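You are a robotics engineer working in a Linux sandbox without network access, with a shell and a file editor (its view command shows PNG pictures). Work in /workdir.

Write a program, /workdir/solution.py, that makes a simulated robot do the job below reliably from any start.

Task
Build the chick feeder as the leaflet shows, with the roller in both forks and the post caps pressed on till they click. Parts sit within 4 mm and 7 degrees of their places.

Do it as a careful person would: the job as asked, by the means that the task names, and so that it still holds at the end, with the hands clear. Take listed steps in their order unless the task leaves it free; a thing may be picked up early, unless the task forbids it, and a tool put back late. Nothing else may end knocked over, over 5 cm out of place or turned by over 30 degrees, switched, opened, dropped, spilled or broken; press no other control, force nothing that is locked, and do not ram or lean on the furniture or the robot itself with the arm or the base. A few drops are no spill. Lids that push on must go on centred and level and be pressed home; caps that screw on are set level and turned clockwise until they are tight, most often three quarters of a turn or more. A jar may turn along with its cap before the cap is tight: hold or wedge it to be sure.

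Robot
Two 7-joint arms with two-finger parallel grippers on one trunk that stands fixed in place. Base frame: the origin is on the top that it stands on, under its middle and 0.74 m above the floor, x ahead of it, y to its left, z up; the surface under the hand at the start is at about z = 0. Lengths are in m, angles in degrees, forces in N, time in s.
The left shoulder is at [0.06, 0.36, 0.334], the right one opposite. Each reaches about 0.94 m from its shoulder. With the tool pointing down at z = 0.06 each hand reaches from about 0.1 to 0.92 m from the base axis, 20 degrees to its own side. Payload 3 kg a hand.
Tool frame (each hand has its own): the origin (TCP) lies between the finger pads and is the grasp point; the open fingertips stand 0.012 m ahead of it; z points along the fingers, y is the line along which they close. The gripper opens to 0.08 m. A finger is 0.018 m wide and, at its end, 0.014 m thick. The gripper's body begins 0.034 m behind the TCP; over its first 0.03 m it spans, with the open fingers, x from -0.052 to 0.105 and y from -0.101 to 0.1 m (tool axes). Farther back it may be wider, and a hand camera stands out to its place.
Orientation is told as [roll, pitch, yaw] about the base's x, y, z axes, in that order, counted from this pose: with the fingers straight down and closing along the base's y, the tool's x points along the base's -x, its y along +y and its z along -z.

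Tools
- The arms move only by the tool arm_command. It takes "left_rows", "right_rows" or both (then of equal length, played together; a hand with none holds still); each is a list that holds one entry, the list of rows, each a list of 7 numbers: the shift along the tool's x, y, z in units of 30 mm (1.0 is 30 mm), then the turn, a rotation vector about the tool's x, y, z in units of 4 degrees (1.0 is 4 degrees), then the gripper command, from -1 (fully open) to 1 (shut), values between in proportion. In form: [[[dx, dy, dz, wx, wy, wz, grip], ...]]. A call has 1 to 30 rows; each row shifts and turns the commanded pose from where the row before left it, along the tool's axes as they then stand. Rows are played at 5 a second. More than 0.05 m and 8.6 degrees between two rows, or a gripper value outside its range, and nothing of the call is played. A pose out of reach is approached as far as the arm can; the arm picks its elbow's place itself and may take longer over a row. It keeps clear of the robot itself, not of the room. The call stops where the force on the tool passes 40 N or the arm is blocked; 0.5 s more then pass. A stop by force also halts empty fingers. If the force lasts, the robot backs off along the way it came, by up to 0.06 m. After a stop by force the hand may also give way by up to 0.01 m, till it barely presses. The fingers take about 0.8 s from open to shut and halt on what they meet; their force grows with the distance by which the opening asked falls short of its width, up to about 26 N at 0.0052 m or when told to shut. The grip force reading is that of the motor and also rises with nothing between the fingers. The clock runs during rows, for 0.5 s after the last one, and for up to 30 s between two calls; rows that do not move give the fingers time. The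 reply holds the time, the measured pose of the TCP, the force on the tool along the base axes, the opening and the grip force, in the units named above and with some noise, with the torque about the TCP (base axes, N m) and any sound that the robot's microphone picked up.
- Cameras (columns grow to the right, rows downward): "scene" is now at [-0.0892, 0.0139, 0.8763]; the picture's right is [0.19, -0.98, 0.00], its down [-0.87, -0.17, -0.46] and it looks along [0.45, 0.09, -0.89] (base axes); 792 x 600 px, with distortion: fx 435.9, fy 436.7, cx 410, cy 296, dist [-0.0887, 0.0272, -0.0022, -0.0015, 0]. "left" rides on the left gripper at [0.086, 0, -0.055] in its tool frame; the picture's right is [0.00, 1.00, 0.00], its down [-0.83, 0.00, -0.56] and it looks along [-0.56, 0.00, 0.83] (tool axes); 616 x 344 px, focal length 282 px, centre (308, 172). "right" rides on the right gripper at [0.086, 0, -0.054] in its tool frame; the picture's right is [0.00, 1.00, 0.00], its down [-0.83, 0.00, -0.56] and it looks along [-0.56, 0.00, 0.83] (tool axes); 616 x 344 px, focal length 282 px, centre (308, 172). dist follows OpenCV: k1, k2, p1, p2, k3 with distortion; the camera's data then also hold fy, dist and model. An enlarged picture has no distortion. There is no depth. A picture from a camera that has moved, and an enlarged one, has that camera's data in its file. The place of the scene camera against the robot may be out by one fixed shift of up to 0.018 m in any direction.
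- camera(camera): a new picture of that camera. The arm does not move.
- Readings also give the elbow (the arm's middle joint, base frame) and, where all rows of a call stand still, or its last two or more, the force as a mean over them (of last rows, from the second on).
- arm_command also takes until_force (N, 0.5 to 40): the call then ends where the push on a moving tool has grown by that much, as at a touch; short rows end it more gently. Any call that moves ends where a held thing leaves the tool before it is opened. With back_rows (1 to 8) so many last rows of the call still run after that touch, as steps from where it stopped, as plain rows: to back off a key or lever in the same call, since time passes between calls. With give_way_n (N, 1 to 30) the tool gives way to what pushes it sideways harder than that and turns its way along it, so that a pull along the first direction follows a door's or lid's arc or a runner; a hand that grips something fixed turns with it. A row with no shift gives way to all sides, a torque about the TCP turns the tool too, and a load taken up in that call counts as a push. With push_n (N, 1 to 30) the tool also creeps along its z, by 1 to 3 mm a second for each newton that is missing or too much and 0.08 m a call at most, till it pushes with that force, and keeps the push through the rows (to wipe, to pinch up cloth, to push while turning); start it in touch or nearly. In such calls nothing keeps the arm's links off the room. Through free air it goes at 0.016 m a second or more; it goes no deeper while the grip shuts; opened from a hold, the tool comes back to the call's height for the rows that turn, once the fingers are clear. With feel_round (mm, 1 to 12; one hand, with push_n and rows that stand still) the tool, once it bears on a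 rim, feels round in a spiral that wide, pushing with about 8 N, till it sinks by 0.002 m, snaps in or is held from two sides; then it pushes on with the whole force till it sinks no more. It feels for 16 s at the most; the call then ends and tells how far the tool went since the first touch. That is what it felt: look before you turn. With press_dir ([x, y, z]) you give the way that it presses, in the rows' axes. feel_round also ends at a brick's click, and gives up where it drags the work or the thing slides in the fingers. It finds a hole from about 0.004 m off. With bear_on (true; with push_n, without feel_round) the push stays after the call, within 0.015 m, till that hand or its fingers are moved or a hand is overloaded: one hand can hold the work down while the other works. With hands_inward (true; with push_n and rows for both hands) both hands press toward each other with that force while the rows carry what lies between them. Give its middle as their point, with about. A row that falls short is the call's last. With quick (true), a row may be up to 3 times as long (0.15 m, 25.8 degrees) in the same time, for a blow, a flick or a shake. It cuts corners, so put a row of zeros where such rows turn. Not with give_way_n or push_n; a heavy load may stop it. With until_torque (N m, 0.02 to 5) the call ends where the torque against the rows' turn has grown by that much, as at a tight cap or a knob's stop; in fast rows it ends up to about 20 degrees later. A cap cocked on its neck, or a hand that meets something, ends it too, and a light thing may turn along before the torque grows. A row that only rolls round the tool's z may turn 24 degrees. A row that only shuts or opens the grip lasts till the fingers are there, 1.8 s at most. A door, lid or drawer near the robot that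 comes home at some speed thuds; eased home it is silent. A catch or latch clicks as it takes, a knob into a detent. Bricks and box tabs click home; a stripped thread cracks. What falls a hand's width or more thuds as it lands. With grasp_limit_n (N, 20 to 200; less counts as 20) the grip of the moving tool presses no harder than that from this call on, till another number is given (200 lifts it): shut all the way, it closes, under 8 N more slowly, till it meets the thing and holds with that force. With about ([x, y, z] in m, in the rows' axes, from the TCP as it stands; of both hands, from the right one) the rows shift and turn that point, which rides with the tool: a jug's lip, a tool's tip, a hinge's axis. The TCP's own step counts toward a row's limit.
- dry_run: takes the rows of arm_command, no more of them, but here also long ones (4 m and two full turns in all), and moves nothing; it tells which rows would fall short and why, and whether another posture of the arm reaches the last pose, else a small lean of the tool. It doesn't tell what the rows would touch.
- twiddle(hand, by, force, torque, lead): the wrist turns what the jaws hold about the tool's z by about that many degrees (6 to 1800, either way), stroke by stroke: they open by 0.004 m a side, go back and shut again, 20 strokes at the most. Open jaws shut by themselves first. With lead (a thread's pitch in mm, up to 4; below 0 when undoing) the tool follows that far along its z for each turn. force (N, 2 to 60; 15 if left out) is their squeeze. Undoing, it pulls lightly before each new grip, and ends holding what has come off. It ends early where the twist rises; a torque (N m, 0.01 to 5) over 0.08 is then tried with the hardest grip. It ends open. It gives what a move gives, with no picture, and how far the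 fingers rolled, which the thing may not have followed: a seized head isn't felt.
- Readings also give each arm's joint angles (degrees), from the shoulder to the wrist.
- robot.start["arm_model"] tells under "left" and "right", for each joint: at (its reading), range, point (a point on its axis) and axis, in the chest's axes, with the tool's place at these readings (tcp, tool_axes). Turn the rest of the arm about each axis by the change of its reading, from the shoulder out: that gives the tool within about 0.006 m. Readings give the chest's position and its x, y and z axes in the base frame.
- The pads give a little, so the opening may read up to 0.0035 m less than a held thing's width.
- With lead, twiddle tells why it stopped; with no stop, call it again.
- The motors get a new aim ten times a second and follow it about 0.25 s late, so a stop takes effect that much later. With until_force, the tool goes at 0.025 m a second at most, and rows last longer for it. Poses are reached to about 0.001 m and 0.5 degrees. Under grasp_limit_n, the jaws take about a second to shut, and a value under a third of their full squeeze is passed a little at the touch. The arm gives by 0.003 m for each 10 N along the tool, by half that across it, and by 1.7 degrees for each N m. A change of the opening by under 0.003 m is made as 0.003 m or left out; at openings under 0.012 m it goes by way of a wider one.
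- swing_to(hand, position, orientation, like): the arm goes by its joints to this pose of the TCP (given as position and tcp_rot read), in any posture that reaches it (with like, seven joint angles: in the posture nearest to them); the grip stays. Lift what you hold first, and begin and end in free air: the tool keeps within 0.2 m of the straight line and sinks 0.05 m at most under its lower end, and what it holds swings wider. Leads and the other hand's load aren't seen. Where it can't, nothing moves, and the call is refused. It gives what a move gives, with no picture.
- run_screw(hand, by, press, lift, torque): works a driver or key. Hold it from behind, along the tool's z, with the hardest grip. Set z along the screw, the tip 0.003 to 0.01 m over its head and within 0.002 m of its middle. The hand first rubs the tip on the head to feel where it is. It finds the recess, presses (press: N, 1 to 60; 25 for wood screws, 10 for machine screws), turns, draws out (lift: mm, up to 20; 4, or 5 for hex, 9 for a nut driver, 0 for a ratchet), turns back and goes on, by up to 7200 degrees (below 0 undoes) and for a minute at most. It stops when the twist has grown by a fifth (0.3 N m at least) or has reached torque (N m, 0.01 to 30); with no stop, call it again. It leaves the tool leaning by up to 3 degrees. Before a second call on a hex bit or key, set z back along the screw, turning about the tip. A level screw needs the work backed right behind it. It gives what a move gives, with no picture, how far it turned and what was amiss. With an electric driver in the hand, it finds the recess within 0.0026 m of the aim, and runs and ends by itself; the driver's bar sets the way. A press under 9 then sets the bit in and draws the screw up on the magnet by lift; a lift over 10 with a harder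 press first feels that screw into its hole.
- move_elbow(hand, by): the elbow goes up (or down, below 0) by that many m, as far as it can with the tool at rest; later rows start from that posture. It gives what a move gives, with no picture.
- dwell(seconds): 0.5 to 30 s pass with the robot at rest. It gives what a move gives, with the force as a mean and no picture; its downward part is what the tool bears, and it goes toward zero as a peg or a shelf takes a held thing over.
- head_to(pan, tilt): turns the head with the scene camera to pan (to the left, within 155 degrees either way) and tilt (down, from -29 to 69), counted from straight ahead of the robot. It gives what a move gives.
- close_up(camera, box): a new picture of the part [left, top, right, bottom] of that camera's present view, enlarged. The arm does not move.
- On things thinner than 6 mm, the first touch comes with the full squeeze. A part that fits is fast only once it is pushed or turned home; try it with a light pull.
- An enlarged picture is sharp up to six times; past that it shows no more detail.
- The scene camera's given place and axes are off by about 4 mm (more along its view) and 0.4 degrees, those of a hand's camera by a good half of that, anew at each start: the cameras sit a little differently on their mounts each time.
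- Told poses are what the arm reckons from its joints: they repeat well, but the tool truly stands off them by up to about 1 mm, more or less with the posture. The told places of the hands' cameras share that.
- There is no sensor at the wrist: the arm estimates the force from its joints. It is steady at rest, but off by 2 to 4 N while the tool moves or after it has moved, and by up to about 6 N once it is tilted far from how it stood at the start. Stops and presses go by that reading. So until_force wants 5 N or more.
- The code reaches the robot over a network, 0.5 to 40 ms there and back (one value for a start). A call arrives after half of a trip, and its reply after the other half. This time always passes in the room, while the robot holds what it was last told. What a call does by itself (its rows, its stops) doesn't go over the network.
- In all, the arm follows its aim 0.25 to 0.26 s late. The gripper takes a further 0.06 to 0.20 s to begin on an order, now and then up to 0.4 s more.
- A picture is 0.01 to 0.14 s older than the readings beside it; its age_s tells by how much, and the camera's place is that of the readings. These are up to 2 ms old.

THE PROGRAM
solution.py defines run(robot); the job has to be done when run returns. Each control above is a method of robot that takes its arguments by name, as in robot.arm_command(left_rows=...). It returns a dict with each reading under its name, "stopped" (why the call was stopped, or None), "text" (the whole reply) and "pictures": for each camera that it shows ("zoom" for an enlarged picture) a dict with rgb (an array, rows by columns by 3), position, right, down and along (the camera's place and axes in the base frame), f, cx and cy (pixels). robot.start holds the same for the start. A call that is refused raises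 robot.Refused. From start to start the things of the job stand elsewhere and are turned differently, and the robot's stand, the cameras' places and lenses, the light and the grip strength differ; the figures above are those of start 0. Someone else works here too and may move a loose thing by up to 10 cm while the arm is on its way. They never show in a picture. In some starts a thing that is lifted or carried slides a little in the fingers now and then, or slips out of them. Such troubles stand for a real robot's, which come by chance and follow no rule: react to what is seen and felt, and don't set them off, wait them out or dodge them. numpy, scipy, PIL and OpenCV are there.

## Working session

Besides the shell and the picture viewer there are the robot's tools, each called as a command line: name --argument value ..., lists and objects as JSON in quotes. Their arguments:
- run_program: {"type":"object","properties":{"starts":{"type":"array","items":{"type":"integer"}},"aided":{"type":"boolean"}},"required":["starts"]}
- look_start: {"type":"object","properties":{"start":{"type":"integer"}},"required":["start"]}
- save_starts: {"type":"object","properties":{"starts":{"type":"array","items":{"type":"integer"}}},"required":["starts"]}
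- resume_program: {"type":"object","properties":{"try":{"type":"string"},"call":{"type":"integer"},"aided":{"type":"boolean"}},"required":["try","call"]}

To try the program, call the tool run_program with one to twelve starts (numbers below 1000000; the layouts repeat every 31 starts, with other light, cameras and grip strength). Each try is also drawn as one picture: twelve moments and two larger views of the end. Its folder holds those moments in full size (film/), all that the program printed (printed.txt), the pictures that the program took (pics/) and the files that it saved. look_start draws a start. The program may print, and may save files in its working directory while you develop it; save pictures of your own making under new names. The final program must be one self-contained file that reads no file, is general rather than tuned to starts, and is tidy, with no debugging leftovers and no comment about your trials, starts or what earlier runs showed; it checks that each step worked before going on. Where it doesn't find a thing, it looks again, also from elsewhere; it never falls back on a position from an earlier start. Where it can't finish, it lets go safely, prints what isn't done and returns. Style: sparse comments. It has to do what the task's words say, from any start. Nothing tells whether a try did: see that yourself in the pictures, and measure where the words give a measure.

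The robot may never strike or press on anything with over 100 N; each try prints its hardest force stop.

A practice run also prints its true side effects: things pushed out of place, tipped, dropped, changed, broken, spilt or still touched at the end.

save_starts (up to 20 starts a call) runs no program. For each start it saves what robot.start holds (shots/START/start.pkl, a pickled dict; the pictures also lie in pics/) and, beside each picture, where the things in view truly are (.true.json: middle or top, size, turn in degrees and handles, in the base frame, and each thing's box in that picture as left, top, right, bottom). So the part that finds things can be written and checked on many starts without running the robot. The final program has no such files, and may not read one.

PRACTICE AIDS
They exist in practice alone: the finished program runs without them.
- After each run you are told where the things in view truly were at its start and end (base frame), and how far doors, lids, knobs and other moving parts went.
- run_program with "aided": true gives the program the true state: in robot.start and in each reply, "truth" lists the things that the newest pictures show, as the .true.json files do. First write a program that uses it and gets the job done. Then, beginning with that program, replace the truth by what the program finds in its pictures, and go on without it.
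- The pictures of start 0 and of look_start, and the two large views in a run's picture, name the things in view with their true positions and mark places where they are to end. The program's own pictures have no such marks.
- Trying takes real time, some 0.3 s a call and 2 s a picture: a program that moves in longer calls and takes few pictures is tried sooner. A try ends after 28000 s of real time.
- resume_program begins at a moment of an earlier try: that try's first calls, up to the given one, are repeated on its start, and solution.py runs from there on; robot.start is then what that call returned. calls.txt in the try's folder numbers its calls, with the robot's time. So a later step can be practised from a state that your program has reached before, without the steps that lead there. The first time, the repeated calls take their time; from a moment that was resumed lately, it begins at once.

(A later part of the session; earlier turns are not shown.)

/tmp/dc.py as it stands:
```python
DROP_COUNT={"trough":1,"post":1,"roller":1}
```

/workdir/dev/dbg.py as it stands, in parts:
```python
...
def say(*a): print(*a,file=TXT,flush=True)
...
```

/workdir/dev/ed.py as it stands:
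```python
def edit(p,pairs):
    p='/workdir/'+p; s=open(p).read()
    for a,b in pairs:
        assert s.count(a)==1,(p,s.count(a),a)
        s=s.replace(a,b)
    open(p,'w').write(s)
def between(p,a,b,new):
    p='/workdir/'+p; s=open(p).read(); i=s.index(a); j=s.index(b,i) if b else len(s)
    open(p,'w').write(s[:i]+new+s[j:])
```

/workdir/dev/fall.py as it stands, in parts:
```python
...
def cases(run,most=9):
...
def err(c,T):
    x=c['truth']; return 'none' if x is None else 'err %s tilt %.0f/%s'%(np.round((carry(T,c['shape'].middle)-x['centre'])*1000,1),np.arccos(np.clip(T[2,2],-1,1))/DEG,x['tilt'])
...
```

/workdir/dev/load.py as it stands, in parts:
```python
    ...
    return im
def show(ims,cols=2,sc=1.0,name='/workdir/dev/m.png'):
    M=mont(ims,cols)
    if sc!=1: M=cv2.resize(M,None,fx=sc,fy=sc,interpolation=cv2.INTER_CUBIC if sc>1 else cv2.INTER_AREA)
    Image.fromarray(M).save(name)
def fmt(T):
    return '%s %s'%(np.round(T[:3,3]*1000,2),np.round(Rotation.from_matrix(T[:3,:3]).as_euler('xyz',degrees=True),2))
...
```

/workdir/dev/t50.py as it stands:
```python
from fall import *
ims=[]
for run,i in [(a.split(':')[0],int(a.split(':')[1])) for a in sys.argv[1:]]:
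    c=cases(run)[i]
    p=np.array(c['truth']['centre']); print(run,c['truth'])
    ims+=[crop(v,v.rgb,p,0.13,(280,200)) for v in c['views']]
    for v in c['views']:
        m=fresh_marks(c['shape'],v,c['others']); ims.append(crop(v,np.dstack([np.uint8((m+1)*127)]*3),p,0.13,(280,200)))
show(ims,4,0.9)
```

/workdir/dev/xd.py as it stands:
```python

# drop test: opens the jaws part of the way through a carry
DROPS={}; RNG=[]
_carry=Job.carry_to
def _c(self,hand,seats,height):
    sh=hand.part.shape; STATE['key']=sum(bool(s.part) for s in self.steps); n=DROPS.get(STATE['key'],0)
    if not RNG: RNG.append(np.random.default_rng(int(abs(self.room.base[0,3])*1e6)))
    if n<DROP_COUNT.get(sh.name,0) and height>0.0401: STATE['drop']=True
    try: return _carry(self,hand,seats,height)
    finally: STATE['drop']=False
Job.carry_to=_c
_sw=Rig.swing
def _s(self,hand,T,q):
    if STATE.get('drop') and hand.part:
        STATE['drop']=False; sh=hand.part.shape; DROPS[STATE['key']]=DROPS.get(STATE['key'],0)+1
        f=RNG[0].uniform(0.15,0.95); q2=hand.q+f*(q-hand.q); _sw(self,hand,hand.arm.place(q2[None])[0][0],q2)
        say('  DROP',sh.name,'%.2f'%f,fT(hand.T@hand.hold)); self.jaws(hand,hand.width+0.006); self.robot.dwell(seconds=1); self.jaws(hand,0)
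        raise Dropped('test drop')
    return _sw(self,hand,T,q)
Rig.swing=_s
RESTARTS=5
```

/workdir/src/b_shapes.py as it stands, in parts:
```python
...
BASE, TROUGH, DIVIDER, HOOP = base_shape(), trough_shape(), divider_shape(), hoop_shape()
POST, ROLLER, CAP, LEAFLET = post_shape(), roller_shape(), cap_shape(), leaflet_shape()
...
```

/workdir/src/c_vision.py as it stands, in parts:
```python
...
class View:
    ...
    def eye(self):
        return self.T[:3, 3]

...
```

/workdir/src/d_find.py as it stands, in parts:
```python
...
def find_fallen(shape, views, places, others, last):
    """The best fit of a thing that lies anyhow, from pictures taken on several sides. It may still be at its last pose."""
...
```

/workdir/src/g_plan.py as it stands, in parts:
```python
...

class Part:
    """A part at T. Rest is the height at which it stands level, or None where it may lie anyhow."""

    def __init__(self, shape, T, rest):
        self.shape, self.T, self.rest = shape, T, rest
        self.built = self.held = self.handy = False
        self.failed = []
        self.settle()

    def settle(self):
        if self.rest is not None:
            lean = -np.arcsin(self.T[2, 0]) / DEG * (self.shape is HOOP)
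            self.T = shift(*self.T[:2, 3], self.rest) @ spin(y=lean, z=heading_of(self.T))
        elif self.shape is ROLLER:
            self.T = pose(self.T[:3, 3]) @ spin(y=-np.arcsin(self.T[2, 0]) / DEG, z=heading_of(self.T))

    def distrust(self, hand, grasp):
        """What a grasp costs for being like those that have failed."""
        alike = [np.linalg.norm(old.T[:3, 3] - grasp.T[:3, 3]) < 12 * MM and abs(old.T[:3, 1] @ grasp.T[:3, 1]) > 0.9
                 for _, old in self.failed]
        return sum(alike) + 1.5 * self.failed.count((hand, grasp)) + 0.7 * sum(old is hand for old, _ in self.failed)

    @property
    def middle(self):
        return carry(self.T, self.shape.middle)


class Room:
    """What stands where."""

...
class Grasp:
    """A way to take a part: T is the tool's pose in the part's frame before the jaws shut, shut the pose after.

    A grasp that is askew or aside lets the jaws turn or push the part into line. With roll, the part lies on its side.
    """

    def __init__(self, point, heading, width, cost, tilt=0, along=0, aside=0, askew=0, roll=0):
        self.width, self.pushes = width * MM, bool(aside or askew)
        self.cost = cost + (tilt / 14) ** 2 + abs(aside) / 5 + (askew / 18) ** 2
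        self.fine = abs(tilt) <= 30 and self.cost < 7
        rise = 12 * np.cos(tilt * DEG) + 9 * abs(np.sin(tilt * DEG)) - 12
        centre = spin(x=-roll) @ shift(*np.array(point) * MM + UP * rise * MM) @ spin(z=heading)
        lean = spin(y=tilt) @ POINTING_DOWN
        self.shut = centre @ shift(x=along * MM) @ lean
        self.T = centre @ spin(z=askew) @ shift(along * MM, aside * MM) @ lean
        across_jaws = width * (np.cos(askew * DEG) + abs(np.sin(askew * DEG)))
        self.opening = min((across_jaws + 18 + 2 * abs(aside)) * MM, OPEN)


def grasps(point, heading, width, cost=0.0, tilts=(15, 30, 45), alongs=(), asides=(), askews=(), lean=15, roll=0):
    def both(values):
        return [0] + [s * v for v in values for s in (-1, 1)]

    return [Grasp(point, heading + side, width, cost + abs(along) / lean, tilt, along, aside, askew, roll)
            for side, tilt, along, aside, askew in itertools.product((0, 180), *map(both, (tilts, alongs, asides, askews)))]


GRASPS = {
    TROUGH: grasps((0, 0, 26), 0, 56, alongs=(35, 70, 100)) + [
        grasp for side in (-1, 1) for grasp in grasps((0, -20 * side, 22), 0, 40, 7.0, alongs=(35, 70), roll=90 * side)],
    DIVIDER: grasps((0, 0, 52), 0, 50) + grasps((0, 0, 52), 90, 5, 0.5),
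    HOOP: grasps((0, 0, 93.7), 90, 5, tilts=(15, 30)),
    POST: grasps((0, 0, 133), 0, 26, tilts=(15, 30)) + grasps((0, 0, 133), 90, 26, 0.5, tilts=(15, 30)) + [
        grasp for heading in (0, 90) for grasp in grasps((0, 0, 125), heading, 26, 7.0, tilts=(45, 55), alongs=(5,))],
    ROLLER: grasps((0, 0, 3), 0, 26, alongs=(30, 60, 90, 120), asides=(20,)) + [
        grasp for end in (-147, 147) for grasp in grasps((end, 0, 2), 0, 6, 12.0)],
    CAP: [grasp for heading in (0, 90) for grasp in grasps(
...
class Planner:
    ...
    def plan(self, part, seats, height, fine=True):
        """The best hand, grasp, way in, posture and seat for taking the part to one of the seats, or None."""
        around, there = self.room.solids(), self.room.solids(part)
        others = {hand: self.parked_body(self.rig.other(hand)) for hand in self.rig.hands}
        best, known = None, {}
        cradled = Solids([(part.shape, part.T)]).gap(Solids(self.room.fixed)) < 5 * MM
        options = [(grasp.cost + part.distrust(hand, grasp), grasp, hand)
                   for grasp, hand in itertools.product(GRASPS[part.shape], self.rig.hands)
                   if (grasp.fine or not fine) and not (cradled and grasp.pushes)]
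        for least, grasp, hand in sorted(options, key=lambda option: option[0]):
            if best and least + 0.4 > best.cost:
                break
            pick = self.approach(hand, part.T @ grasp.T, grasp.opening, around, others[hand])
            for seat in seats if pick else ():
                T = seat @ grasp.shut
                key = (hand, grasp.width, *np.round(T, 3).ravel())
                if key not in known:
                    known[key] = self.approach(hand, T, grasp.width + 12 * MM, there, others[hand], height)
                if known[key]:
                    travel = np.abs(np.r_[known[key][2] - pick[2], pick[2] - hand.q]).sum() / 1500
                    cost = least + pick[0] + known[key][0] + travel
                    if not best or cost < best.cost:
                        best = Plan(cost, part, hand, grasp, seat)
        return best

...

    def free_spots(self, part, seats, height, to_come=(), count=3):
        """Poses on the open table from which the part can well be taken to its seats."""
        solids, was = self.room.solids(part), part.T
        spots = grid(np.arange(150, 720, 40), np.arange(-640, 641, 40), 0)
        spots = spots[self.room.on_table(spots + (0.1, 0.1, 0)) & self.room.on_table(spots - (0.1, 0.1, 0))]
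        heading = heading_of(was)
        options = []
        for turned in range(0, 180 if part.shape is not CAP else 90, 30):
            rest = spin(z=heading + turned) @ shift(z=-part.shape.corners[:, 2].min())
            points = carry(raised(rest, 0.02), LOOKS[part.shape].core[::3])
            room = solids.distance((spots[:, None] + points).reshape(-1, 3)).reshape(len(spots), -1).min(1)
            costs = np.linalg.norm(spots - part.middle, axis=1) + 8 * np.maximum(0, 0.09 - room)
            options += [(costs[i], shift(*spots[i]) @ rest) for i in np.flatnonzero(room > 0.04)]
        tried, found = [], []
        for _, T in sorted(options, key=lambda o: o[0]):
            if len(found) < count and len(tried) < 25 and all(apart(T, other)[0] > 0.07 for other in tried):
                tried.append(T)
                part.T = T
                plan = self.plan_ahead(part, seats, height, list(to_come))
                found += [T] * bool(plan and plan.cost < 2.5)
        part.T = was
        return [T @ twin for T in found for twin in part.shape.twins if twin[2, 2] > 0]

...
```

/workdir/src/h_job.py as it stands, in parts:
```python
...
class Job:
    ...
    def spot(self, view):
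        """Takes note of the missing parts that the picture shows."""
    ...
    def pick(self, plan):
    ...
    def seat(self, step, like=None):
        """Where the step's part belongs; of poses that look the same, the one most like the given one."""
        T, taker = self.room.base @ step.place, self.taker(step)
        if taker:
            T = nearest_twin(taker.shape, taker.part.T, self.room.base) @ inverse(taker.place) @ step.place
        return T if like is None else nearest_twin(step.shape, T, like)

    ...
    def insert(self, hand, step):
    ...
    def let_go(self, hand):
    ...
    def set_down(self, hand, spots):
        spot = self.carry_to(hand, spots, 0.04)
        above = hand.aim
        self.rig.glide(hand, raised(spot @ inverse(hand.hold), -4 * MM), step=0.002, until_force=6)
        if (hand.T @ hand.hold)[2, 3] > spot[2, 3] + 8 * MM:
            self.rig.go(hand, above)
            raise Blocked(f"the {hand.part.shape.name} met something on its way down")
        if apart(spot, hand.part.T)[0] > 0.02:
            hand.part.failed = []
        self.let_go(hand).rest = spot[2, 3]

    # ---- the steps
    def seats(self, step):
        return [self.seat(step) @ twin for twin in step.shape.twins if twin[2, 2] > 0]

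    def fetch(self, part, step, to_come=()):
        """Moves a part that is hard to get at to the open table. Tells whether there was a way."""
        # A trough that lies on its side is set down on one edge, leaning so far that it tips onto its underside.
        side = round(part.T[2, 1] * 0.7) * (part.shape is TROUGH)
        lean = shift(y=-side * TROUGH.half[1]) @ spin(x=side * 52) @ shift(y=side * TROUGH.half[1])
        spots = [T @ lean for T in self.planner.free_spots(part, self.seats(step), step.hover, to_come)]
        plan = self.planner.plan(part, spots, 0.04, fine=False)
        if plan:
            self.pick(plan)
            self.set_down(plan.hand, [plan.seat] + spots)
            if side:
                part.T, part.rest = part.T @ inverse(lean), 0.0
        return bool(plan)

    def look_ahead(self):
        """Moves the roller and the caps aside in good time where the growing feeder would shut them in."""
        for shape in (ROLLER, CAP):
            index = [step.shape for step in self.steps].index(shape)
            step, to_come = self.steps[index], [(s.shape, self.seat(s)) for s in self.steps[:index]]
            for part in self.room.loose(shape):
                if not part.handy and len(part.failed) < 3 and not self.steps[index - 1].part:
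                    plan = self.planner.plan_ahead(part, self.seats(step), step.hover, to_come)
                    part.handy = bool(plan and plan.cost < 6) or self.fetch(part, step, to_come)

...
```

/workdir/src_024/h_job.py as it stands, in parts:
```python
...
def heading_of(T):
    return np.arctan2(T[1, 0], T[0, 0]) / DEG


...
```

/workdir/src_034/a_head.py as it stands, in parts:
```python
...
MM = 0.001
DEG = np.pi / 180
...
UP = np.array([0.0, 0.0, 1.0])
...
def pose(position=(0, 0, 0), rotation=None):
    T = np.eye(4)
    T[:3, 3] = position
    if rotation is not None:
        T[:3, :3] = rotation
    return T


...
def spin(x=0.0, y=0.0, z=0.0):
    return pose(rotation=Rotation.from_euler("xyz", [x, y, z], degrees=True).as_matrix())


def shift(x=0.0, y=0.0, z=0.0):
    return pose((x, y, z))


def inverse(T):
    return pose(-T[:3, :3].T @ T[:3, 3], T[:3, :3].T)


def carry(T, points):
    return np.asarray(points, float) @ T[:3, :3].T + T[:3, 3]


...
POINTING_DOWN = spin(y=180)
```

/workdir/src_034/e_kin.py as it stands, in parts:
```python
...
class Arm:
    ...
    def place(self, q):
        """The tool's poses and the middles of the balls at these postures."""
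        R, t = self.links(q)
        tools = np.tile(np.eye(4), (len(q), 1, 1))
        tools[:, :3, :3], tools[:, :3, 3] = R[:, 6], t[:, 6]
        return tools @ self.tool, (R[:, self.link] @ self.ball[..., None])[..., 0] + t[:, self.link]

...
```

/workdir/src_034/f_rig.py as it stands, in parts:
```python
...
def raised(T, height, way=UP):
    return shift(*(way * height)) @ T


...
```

```bash
cd /workdir && cat > /tmp/e3.py <<'P'
import sys; sys.path.insert(0,'/workdir/dev')
from ed import *
edit('src/g_plan.py',[
('''

class Part:
''','''UPRIGHT = np.eye(4)
ON_SIDE = [spin(x=90) @ spin(z=angle) for angle in (0, 90, 180, 270)]


class Part:
'''),
('''    @property
    def middle(self):
''','''    @property
    def attitude(self):
        return max([UPRIGHT] + ON_SIDE, key=lambda attitude: self.T[2, :3] @ attitude[2, :3])

    @property
    def middle(self):
'''),
(''' With roll, the part lies on its side.
''','''
'''),
('''    """A way to take a part: T is the tool's pose in the part's frame before the jaws shut, shut the pose after.

    A grasp''','''    """A way to take a part that lies in some attitude.

    T is the tool's pose in the part's frame before the jaws shut, shut the pose after.
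    A grasp'''),
('''aside=0, askew=0, roll=0):
        self.width, self.pushes = width * MM, bool(aside or askew)
''','''aside=0, askew=0, attitude=UPRIGHT):
        self.width, self.pushes, self.attitude = width * MM, bool(aside or askew), attitude
'''),
('''        self.fine = abs(tilt) <= 30 and self.cost < 7
''','''        self.fine = self.cost < 7  # good enough to put the part in with
'''),
('centre = spin(x=-roll) @ shift(','centre = inverse(attitude) @ shift('),
('lean=15, roll=0):','lean=15, attitudes=(UPRIGHT,)):'),
('''tilt, along, aside, askew, roll)
            for side, tilt, along, aside, askew in itertools.product((0, 180), *map(both, (tilts, alongs, asides, askews)))]
''','''tilt, along, aside, askew, attitude)
            for attitude, side, tilt, along, aside, askew
            in itertools.product(attitudes, (0, 180), *map(both, (tilts, alongs, asides, askews)))]
'''),
('''    TROUGH: grasps((0, 0, 26), 0, 56, alongs=(35, 70, 100)) + [
        grasp for side in (-1, 1) for grasp in grasps((0, -20 * side, 22), 0, 40, 7.0, alongs=(35, 70), roll=90 * side)],
''','''    TROUGH: grasps((0, 0, 26), 0, 56, alongs=(35, 70, 100))
    + grasps((0, -20, 22), 0, 40, 7.0, alongs=(35, 70), attitudes=ON_SIDE[::2]),
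'''),
('''0.5, tilts=(15, 30)) + [
        grasp for heading in (0, 90) for grasp in grasps((0, 0, 125), heading, 26, 7.0, tilts=(45, 55), alongs=(5,))],
''','''0.5, tilts=(15, 30))
    + grasps((0, -72, 2), 90, 26, 7.0, alongs=(22, 44, 62), attitudes=ON_SIDE)
    + [Grasp((0, -127, 2), 90, 26, -10.0, -45, attitude=attitude) for attitude in ON_SIDE],
'''),
('''        best, known = None, {}
''','''        best, known, attitude = None, {}, part.attitude
'''),
('''                   if (grasp.fine or not fine) and not''','''                   if grasp.attitude is attitude and (grasp.fine or not fine) and not'''),
('''to_come=(), count=3):''','''to_come=(), attitude=UPRIGHT):'''),
('len(found) < count and','len(found) < 3 and'),
('''        heading = heading_of(was)
        options = []
        for turned in range(0, 180 if part.shape is not CAP else 90, 30):
            rest = spin(z=heading + turned) @ shift(z=-part.shape.corners[:, 2].min())
''','''        options = []
        for turned in range(0, 360, 30):
            rest = spin(z=heading_of(was) + turned) @ attitude @ shift(*-part.shape.middle)
            rest = raised(rest, -carry(rest, part.shape.corners)[:, 2].min())
'''),
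])
between('src/h_job.py','        # A trough that lies on its side','    def look_ahead','''        tipping = part.shape is TROUGH and part.attitude is not UPRIGHT
        side = np.sign(part.T[2, 1]) * tipping  # it is set down on one edge, leaning so far that it tips upright
        lean = shift(y=-side * TROUGH.half[1]) @ spin(x=side * 52) @ shift(y=side * TROUGH.half[1])
        for attitude in [UPRIGHT] + [part.attitude] * (part.shape is POST):
            spots = [T @ lean for T in self.planner.free_spots(part, self.seats(step), step.hover, to_come, attitude)]
            plan = self.planner.plan(part, spots, 0.04, fine=False)
            if plan:
                self.pick(plan)
                self.set_down(plan.hand, [plan.seat] + spots)
                if tipping:
                    part.T, part.rest = part.T @ inverse(lean), 0.0
                return True
        return False

''')
edit('src/h_job.py',[('''        self.let_go(hand).rest = spot[2, 3]
''','''        self.let_go(hand).rest = spot[2, 3] if spot[2, 2] > 0.99 else None
''')])
P
python3 /tmp/e3.py; cat > dev/t52.py <<'P'
from fall import *
import time
for run in sys.argv[1:]:
    for c in cases(run):
        shape,views,others,j=c['shape'],c['views'],c['others'],c['job']; t=time.time()
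        if shape is TROUGH and not os.environ.get('TR'): continue
        f=find_fallen(shape,views,c['places'],others,c['last']); print(run,shape.name,'%.2f'%f.support,np.round(f.supports,2),err(c,f.T),fmt(f.T),'%.1fs'%(time.time()-t))
        part=Part(shape,f.T,None); j.room.parts.append(part); step=next(s for s in j.steps if s.shape is shape and not s.part); t=time.time()
        for h in j.rig.hands: h.T,h.q=h.park
        j.pick=lambda pl:print('   pick',pl.hand.name,'%.1f'%pl.cost,fmt(pl.grasp.attitude@pl.grasp.T@POINTING_DOWN),'to',fmt(pl.seat)); j.set_down=lambda *a:None
        pl=j.planner.plan(part,j.seats(step),step.hover)
        if pl: j.pick(pl)
        else: print('   fetch',j.fetch(part,step),'%.1fs'%(time.time()-t))
P
cd dev && python3 -c "
from load import *
for g in GRASPS[POST][-4:]: print(fmt(g.T@POINTING_DOWN), g.T[:3,2], (g.attitude@g.T)[:3,0], g.cost)
"; (python3 t52.py 036_start1 036_start2 036_start5 > /tmp/a.txt 2>&1 & python3 t52.py 036_start7 036_start78 036_start8 > /tmp/b.txt 2>&1; wait); cat /tmp/a.txt /tmp/b.txt
```

```text
[  0.     4.85 127.  ] [-0. 45. 90.] [ 0.    -0.707 -0.707] [-0.    -0.707 -0.707] 0.33163265306122547
[  4.85   0.   127.  ] [-0. 45.  0.] [-0.707 -0.    -0.707] [-0.    -0.707 -0.707] 0.33163265306122547
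[  0.    -4.85 127.  ] [  0.  45. -90.] [-0.     0.707 -0.707] [-0.    -0.707 -0.707] 0.33163265306122547
[ -4.85  -0.   127.  ] [ -0.  45. 180.] [ 0.707  0.    -0.707] [-0.    -0.707 -0.707] 0.33163265306122547
036_start1 post 0.66 [0.69 0.65 0.77 0.53] err [-0.1  0.9 -0.7] tilt 0/0 [374.78 481.02   2.82] [ 0.08 -0.09 89.17] 8.0s
   pick left 1.7 [  0.   0. 133.] [  0.  -0. 180.] to [386.39 -52.48  14.19] [-0.06 -0.04 90.22]
036_start1 post 0.61 [0.57 0.65 0.73 0.5 ] err [-0.1  0.2  0.2] tilt 90/90 [353.51 305.62  18.31] [ 90.09 -45.13 -71.21] 8.1s
   fetch False 4.4s
036_start2 post 0.57 [0.46 0.56 0.67 0.61] err [ 0.6 -0.1 -0.4] tilt 90/90 [ 542.09 -198.94   12.18] [  89.64    0.03 -153.38] 7.9s
   fetch False 3.5s
036_start5 post 0.57 [0.56 0.47 0.68 0.62] err [ 0.6  0.2 -1.1] tilt 90/90 [441.1  -43.04  11.72] [ -89.83    1.06 -171.63] 10.1s
   fetch False 2.5s
036_start7 post 0.65 [0.71 0.68 0.61 0.64] err [ 1.   1.2 -0.7] tilt 101/101 [360.1  496.19  39.89] [174.55  79.15  -2.35] 8.0s
   pick left 12.5 [ -0. -94.   2.] [ 0. -0. 90.] to [270. 600.   0.] [  0.     0.   177.65]
   fetch True 10.4s
036_start78 post 0.54 [0.56 0.63 0.48 0.49] err [ 0.2  0.6 -0. ] tilt 90/90 [269.38 148.74  12.77] [  89.86    0.83 -172.71] 8.0s
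   pick left 20.6 [  -0.   -134.      3.92] [-0. 15. 90.] to [430. 400.   0.] [   0.      0.   -142.71]
   fetch True 6.5s
036_start8 post 0.55 [0.35 0.78 0.51 0.56] err [ 0.2 -1.2 -0.5] tilt 90/90 [340.28 507.14  12.24] [ 89.8   -4.95 -47.07] 8.8s
   fetch False 7.1s
```

```bash
cd /workdir && sed -i 's/Grasp((0, -127, 2), 90, 26, -10.0, -45, attitude/Grasp((0, -127, 2), 270, 26, -10.0, 45, attitude/' src/g_plan.py && cd dev && (python3 t52.py 036_start1 036_start2 036_start5 > /tmp/a.txt 2>&1 & python3 t52.py 036_start7 036_start78 036_start8 > /tmp/b.txt 2>&1; wait); cat /tmp/a.txt /tmp/b.txt; python3 t50.py 036_start1:2 036_start2:1 036_start8:2
```

```text
036_start1 post 0.66 [0.69 0.65 0.77 0.53] err [-0.1  0.9 -0.7] tilt 0/0 [374.78 481.02   2.82] [ 0.08 -0.09 89.17] 8.9s
   pick left 1.7 [  0.   0. 133.] [  0.  -0. 180.] to [386.39 -52.48  14.19] [-0.06 -0.04 90.22]
036_start1 post 0.61 [0.57 0.65 0.73 0.5 ] err [-0.1  0.2  0.2] tilt 90/90 [353.51 305.62  18.31] [ 90.09 -45.13 -71.21] 8.3s
   fetch False 4.6s
036_start2 post 0.57 [0.46 0.56 0.67 0.61] err [ 0.6 -0.1 -0.4] tilt 90/90 [ 542.09 -198.94   12.18] [  89.64    0.03 -153.38] 8.6s
   pick right 13.1 [  0.   -10.     3.92] [-0. 15. 90.] to [ 662.48 -424.82   13.  ] [  90.      0.   -153.38]
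   fetch True 4.0s
036_start5 post 0.57 [0.56 0.47 0.68 0.62] err [ 0.6  0.2 -1.1] tilt 90/90 [441.1  -43.04  11.72] [ -89.83    1.06 -171.63] 9.1s
   fetch False 4.1s
036_start7 post 0.65 [0.71 0.68 0.61 0.64] err [ 1.   1.2 -0.7] tilt 101/101 [360.1  496.19  39.89] [174.55  79.15  -2.35] 8.0s
   pick left 12.5 [ -0. -94.   2.] [ 0. -0. 90.] to [270. 600.   0.] [  0.     0.   177.65]
   fetch True 12.9s
036_start78 post 0.54 [0.56 0.63 0.48 0.49] err [ 0.2  0.6 -0. ] tilt 90/90 [269.38 148.74  12.77] [  89.86    0.83 -172.71] 9.0s
   pick left 20.6 [  -0.   -134.      3.92] [-0. 15. 90.] to [430. 400.   0.] [   0.      0.   -142.71]
   fetch True 6.9s
036_start8 post 0.55 [0.35 0.78 0.51 0.56] err [ 0.2 -1.2 -0.5] tilt 90/90 [340.28 507.14  12.24] [ 89.8   -4.95 -47.07] 10.7s
   fetch False 8.5s
036_start1 {'name': 'forked post', 'centre': [0.285, 0.282, 0.018], 'size': [0.026, 0.026, 0.145], 'yaw': 109.0, 'tilt': 90, 'foot_top_z': [0.0, 0.037]}
036_start2 {'name': 'forked post', 'centre': [0.509, -0.134, 0.013], 'size': [0.026, 0.026, 0.145], 'yaw': -154.0, 'tilt': 90, 'foot_top_z': [0.0, 0.026]}
036_start8 {'name': 'forked post', 'centre': [0.287, 0.459, 0.013], 'size': [0.026, 0.026, 0.145], 'yaw': -47.0, 'tilt': 90, 'foot_top_z': [0.0, 0.026]}
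```

View /workdir/dev/m.png

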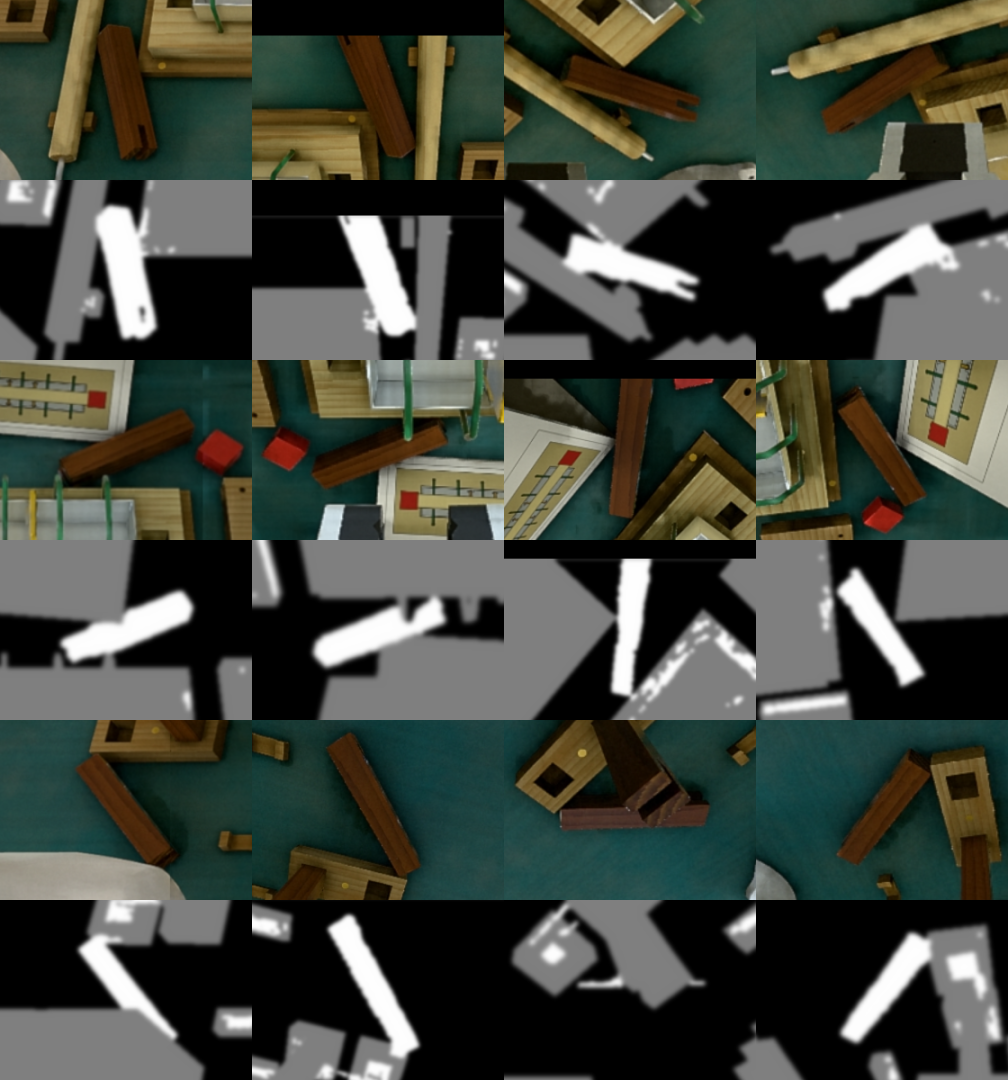

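```bash
cd /workdir && cat > /tmp/e3.py <<'P'
import sys; sys.path.insert(0,'/workdir/dev')
from ed import *
between('src/g_plan.py','    def settle(self):','    def distrust','''    def settle(self):
        """Takes out of the measured pose what the way that the part rests rules out."""
        shape, T = self.shape, self.T
        if self.rest is not None or shape is ROLLER:
            lean = -np.arcsin(T[2, 0]) / DEG * (shape is HOOP or self.rest is None)
            self.T = shift(*T[:2, 3], T[2, 3] if self.rest is None else self.rest) @ spin(y=lean, z=heading_of(T))
        elif self.attitude is not UPRIGHT:
            flat = grounded(shape, pose(T[:3, 3]) @ spin(z=heading_of(T @ inverse(self.attitude))) @ self.attitude)
            if np.abs(carry(flat - T, shape.corners)).max() < 3 * MM:
                self.T = flat

''')
edit('src/g_plan.py',[('''

class Part:
''','''

def grounded(shape, T):
    return raised(T, -carry(T, shape.corners)[:, 2].min())


class Part:
'''),
('''            rest = spin(z=heading_of(was) + turned) @ attitude @ shift(*-part.shape.middle)
            rest = raised(rest, -carry(rest, part.shape.corners)[:, 2].min())
''','''            rest = grounded(part.shape, spin(z=heading_of(was) + turned) @ attitude @ shift(*-part.shape.middle))
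''')])
P
python3 /tmp/e3.py
cat > dev/xs.py <<'P'

# short job: no dividers, only the outer hoops, no caps
_complete=Job.complete
def _cs(self,step):
    if step.shape in (DIVIDER,CAP) or (step.shape is HOOP and abs(step.place[0,3])<0.09): return
    try: _complete(self,step)
    except Trouble:
        if step.shape is not POST: raise
        say('  !! GAVE UP'); step.part=Part(POST,self.seat(step),None); step.part.built=True; self.room.parts.append(step.part)
Job.complete=_cs
RESTARTS=4
P
echo 'DROP_COUNT={"post":1,"roller":1}' > /tmp/dc.py
sed -i 's/RNG\[0\].uniform(0.15,0.95)/RNG[0].uniform(0.1,0.8)/' dev/xd.py
dev/build.sh dev/dbg.py dev/xd.py /tmp/dc.py dev/xs.py
```

```text
(no output)
```

run_program --starts '[9,10,11,12,13,14]' --aided true

```text
start 9: the program ran to its end; ended at 620 s after 369 calls; force stops 0; side effects: feed post1 is still touched; picture: runs/037_start9/film.png
truly, at the start (base frame, m): feed trough middle [0.172, 0.001, 0.02], turned 102.0 degrees; wire hoop middle [0.415, -0.199, 0.052], turned -90.0 degrees; wire hoop middle [0.415, -0.243, 0.052], turned -90.0 degrees; wire hoop middle [0.415, -0.287, 0.052], turned -90.0 degrees; wire hoop middle [0.415, -0.331, 0.052], turned -90.0 degrees; wire hoop middle [0.415, -0.375, 0.052], turned -90.0 degrees; trough divider middle [0.28, -0.2, 0.033], turned -90.0 degrees; forked post middle [0.375, 0.43, 0.076], turned -90.0 degrees; trough divider middle [0.28, -0.25, 0.033], turned -90.0 degrees; forked post middle [0.375, 0.355, 0.076], turned -90.0 degrees; guard roller middle [0.34, 0.285, 0.017], turned 0.0 degrees; post cap middle [0.064, -0.072, 0.009], turned 33.0 degrees; leaflet middle [0.653, -0.063, 0.133], turned -97.0 degrees; feeder base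 middle [0.385, 0.04, 0.019], turned -90.0 degrees
truly, at the end (base frame, m): feed trough middle [0.385, 0.04, 0.051], turned 90.0 degrees; wire hoop middle [0.385, -0.056, 0.064], turned -90.0 degrees; wire hoop middle [0.385, 0.136, 0.064], turned -90.0 degrees; forked post middle [0.385, -0.103, 0.087], turned -90.0 degrees; forked post middle [0.434, 0.359, 0.585], turned 180.0 degrees; guard roller middle [0.337, 0.304, 0.017], turned -12.0 degrees; post cap middle [0.06, -0.086, 0.009], turned 36.0 degrees; post cap middle [0.245, -0.428, 0.009], turned -100.0 degrees; feeder base middle [0.385, 0.04, 0.019], turned -90.0 degrees
 in self.steps if s.shape is part.shape and not s.part)
StopIteration

start 10: the program ran to its end; ended at 459 s after 306 calls; force stops 0; side effects: none; picture: runs/037_start10/film.png
truly, at the start (base frame, m): feed trough middle [0.22, 0.02, 0.02], turned 98.0 degrees; wire hoop middle [0.415, -0.15, 0.052], turned -90.0 degrees; wire hoop middle [0.415, -0.194, 0.052], turned -90.0 degrees; wire hoop middle [0.415, -0.238, 0.052], turned -90.0 degrees; wire hoop middle [0.415, -0.282, 0.052], turned -90.0 degrees; wire hoop middle [0.415, -0.326, 0.052], turned -90.0 degrees; trough divider middle [0.28, -0.15, 0.033], turned -90.0 degrees; forked post middle [0.375, 0.48, 0.076], turned -90.0 degrees; trough divider middle [0.28, -0.2, 0.033], turned -90.0 degrees; forked post middle [0.375, 0.405, 0.076], turned -90.0 degrees; guard roller middle [0.34, 0.335, 0.017], turned 0.0 degrees; post cap middle [0.432, -0.395, 0.009], turned -67.0 degrees; post cap middle [0.143, -0.221, 0.009], turned 146.0 degrees; leaflet middle [0.652, 0.006, 0.133], turned -81.0 degrees; feeder base middle [0.385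, 0.09, 0.019], turned -90.0 degrees
truly, at the end (base frame, m): feed trough middle [0.385, 0.09, 0.051], turned 90.0 degrees; wire hoop middle [0.385, -0.004, 0.064], turned -90.0 degrees; wire hoop middle [0.385, 0.186, 0.064], turned -90.0 degrees; wire hoop middle [0.415, -0.238, 0.052], turned -90.0 degrees; wire hoop middle [0.415, -0.282, 0.052], turned -90.0 degrees; wire hoop middle [0.415, -0.326, 0.052], turned -90.0 degrees; trough divider middle [0.28, -0.15, 0.033], turned -90.0 degrees; forked post middle [0.385, -0.053, 0.087], turned -90.0 degrees; trough divider middle [0.28, -0.2, 0.033], turned -90.0 degrees; forked post middle [0.452, 0.297, 0.018], turned -83.0 degrees; guard roller middle [0.384, 0.09, 0.129], turned -90.0 degrees; post cap middle [0.432, -0.395, 0.009], turned -67.0 degrees; post cap middle [0.143, -0.221, 0.009], turned 146.0 degrees
Not done: divider, divider, hoop, hoop, hoop, cap, cap.

start 11: the program ran to its end; ended at 448 s after 302 calls; force stops 0; side effects: none; picture: runs/037_start11/film.png
truly, at the start (base frame, m): feed trough middle [0.175, 0.05, 0.02], turned -118.0 degrees; wire hoop middle [0.415, -0.25, 0.052], turned -90.0 degrees; wire hoop middle [0.415, -0.294, 0.052], turned -90.0 degrees; wire hoop middle [0.415, -0.338, 0.052], turned -90.0 degrees; wire hoop middle [0.415, -0.382, 0.052], turned -90.0 degrees; wire hoop middle [0.415, -0.426, 0.052], turned -90.0 degrees; trough divider middle [0.28, -0.25, 0.033], turned -90.0 degrees; forked post middle [0.375, 0.38, 0.076], turned -90.0 degrees; trough divider middle [0.28, -0.3, 0.033], turned -90.0 degrees; forked post middle [0.375, 0.305, 0.076], turned -90.0 degrees; guard roller middle [0.34, 0.235, 0.017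], turned 0.0 degrees; post cap middle [0.161, -0.245, 0.009], turned -11.0 degrees; post cap middle [0.525, -0.137, 0.009], turned -32.0 degrees; leaflet middle [0.686, 0.025, 0.133], turned -87.0 degrees; feeder base middle [0.385, -0.01, 0.019], turned -90.0 degrees
truly, at the end (base frame, m): feed trough middle [0.385, -0.009, 0.051], turned -90.0 degrees; wire hoop middle [0.384, -0.108, 0.064], turned -90.0 degrees; wire hoop middle [0.385, 0.086, 0.064], turned -90.0 degrees; wire hoop middle [0.415, -0.338, 0.052], turned -90.0 degrees; wire hoop middle [0.415, -0.382, 0.052], turned -90.0 degrees; wire hoop middle [0.415, -0.426, 0.052], turned -90.0 degrees; trough divider middle [0.28, -0.25, 0.033], turned -90.0 degrees; forked post middle [0.385, -0.153, 0.087], turned -90.0 degrees; trough divider middle [0.28, -0.3, 0.033], turned -90.0 degrees; forked post middle [0.541, -0.066, 0.013], turned 149.0 degrees; guard roller middle [0.385, -0.01, 0.129], turned -90.0 degrees; post cap middle [0.161, -0.245, 0.009], turned -11.0 degrees; post cap middle [0.532, -0.143, 0.009], turned -40.0 degrees
Not done: divider, divider, hoop, hoop, hoop, cap, cap.

start 12: the program ran to its end; ended at 781 s after 476 calls; force stops 1, the hardest at 45 N; side effects: none; picture: runs/037_start12/film.png
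truly, at the start (base frame, m): feed trough middle [0.116, 0.03, 0.02], turned 80.0 degrees; wire hoop middle [0.415, -0.15, 0.052], turned -90.0 degrees; wire hoop middle [0.415, -0.194, 0.052], turned -90.0 degrees; wire hoop middle [0.415, -0.238, 0.052], turned -90.0 degrees; wire hoop middle [0.415, -0.282, 0.052], turned -90.0 degrees; wire hoop middle [0.415, -0.326, 0.052], turned -90.0 degrees; trough divider middle [0.28, -0.15, 0.033], turned -90.0 degrees; forked post middle [0.375, 0.48, 0.076], turned -90.0 degrees; trough divider middle [0.28, -0.2, 0.033], turned -90.0 degrees; forked post middle [0.375, 0.405, 0.076], turned -90.0 degrees; guard roller middle [0.34, 0.335, 0.017], turned 0.0 degrees; post cap middle [0.317, -0.278, 0.009], turned 115.0 degrees; post cap middle [0.22, -0.019, 0.009], turned 33.0 degrees; leaflet middle [0.621, -0.003, 0.133], turned -85.0 degrees; feeder base middle [0.385, 0.09, 0.019], turned -90.0 degrees
truly, at the end (base frame, m): feed trough middle [0.386, 0.09, 0.051], turned 90.0 degrees; wire hoop middle [0.385, 0.186, 0.064], turned -90.0 degrees; wire hoop middle [0.385, -0.004, 0.064], turned -90.0 degrees; wire hoop middle [0.415, -0.238, 0.052], turned -90.0 degrees; wire hoop middle [0.415, -0.282, 0.052], turned -90.0 degrees; wire hoop middle [0.415, -0.326, 0.052], turned -90.0 degrees; trough divider middle [0.28, -0.15, 0.033], turned -90.0 degrees; forked post middle [0.305, 0.414, 0.028], turned 180.0 degrees; trough divider middle [0.28, -0.2, 0.033], turned -90.0 degrees; forked post middle [0.385, -0.053, 0.087], turned -90.0 degrees; guard roller middle [0.384, 0.09, 0.129], turned -90.0 degrees; post cap middle [0.317, -0.278, 0.009], turned 115.0 degrees; post cap middle [0.22, -0.019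, 0.009], turned 33.0 degrees
Not done: divider, divider, hoop, hoop, hoop, cap, cap.

start 13: the program ran to its end; ended at 589 s after 360 calls; force stops 0; side effects: none; picture: runs/037_start13/film.png
truly, at the start (base frame, m): feed trough middle [0.24, -0.21, 0.02], turned -90.0 degrees; wire hoop middle [0.415, -0.449, 0.052], turned -90.0 degrees; wire hoop middle [0.415, -0.493, 0.052], turned -90.0 degrees; wire hoop middle [0.415, -0.537, 0.052], turned -90.0 degrees; wire hoop middle [0.415, -0.581, 0.052], turned -90.0 degrees; wire hoop middle [0.415, -0.625, 0.052], turned -90.0 degrees; trough divider middle [0.28, -0.45, 0.033], turned -90.0 degrees; forked post middle [0.375, 0.18, 0.076], turned -90.0 degrees; trough divider middle [0.28, -0.5, 0.033], turned -90.0 degrees; forked post middle [0.375, 0.105, 0.076], turned -90.0 degrees; guard roller middle [0.127, -0.142, 0.013], turned 87.0 degrees; leaflet middle [0.608, -0.16, 0.133], turned -77.0 degrees; feeder base middle [0.385, -0.21, 0.019], turned -90.0 degrees
truly, at the end (base frame, m): feed trough middle [0.385, -0.211, 0.051], turned -90.0 degrees; wire hoop middle [0.415, -0.449, 0.052], turned -90.0 degrees; wire hoop middle [0.385, -0.304, 0.064], turned -90.0 degrees; wire hoop middle [0.386, -0.112, 0.064], turned -90.0 degrees; wire hoop middle [0.415, -0.581, 0.052], turned -90.0 degrees; wire hoop middle [0.415, -0.625, 0.052], turned -90.0 degrees; trough divider middle [0.28, -0.45, 0.033], turned -90.0 degrees; forked post middle [0.385, -0.353, 0.087], turned -90.0 degrees; trough divider middle [0.28, -0.5, 0.033], turned -90.0 degrees; forked post middle [0.248, -0.169, 0.013], turned 80.0 degrees; guard roller middle [0.385, -0.211, 0.129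], turned 90.0 degrees; post cap middle [0.591, -0.52, 0.009], turned -101.0 degrees
solution.py:2030: UserWarning: Gimbal lock detected. Setting third angle to zero since it is not possible to uniquely determine all angles.
  if before: before(self,*a,**k)
solution.py:2032: UserWarning: Gimbal lock detected. Setting third angle to zero since it is not possible to uniquely determine all angles.
  if after: after(self,r,*a,**k)
Not done: divider, divider, hoop, hoop, hoop, cap, cap.

start 14: the program ran to its end; ended at 790 s after 434 calls; force stops 0; side effects: none; picture: runs/037_start14/film.png
truly, at the start (base frame, m): feed trough middle [0.131, -0.134, 0.02], turned 74.0 degrees; wire hoop middle [0.415, -0.05, 0.052], turned -90.0 degrees; wire hoop middle [0.415, -0.094, 0.052], turned -90.0 degrees; wire hoop middle [0.415, -0.138, 0.052], turned -90.0 degrees; wire hoop middle [0.415, -0.182, 0.052], turned -90.0 degrees; wire hoop middle [0.415, -0.226, 0.052], turned -90.0 degrees; trough divider middle [0.28, -0.05, 0.033], turned -90.0 degrees; forked post middle [0.375, 0.58, 0.076], turned -90.0 degrees; trough divider middle [0.28, -0.1, 0.033], turned -90.0 degrees; forked post middle [0.375, 0.505, 0.076], turned -90.0 degrees; guard roller middle [0.253, 0.259, 0.013], turned -99.0 degrees; post cap middle [0.187, 0.047, 0.009], turned -146.0 degrees; post cap middle [0.253, -0.258, 0.009], turned -18.0 degrees; leaflet middle [0.625, 0.213, 0.133], turned -77.0 degrees; feeder base middle [0.385, 0.19, 0.019], turned -90.0 degrees
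truly, at the end (base frame, m): feed trough middle [0.385, 0.19, 0.051], turned 90.0 degrees; wire hoop middle [0.385, 0.094, 0.064], turned -90.0 degrees; wire hoop middle [0.415, -0.094, 0.052], turned -90.0 degrees; wire hoop middle [0.385, 0.286, 0.064], turned -90.0 degrees; wire hoop middle [0.415, -0.182, 0.052], turned -90.0 degrees; wire hoop middle [0.415, -0.226, 0.052], turned -90.0 degrees; trough divider middle [0.28, -0.05, 0.033], turned -90.0 degrees; forked post middle [0.282, 0.593, 0.026], turned -180.0 degrees; trough divider middle [0.28, -0.1, 0.033], turned -90.0 degrees; forked post middle [0.384, 0.047, 0.087], turned -90.0 degrees; guard roller middle [0.384, 0.191, 0.129], turned 90.0 degrees; post cap middle [0.187, 0.047, 0.009], turned -146.0 degrees; post cap middle [0.253, -0.258, 0.009], turned -18.0 degrees
Not done: divider, divider, hoop, hoop, hoop, cap, cap.
```

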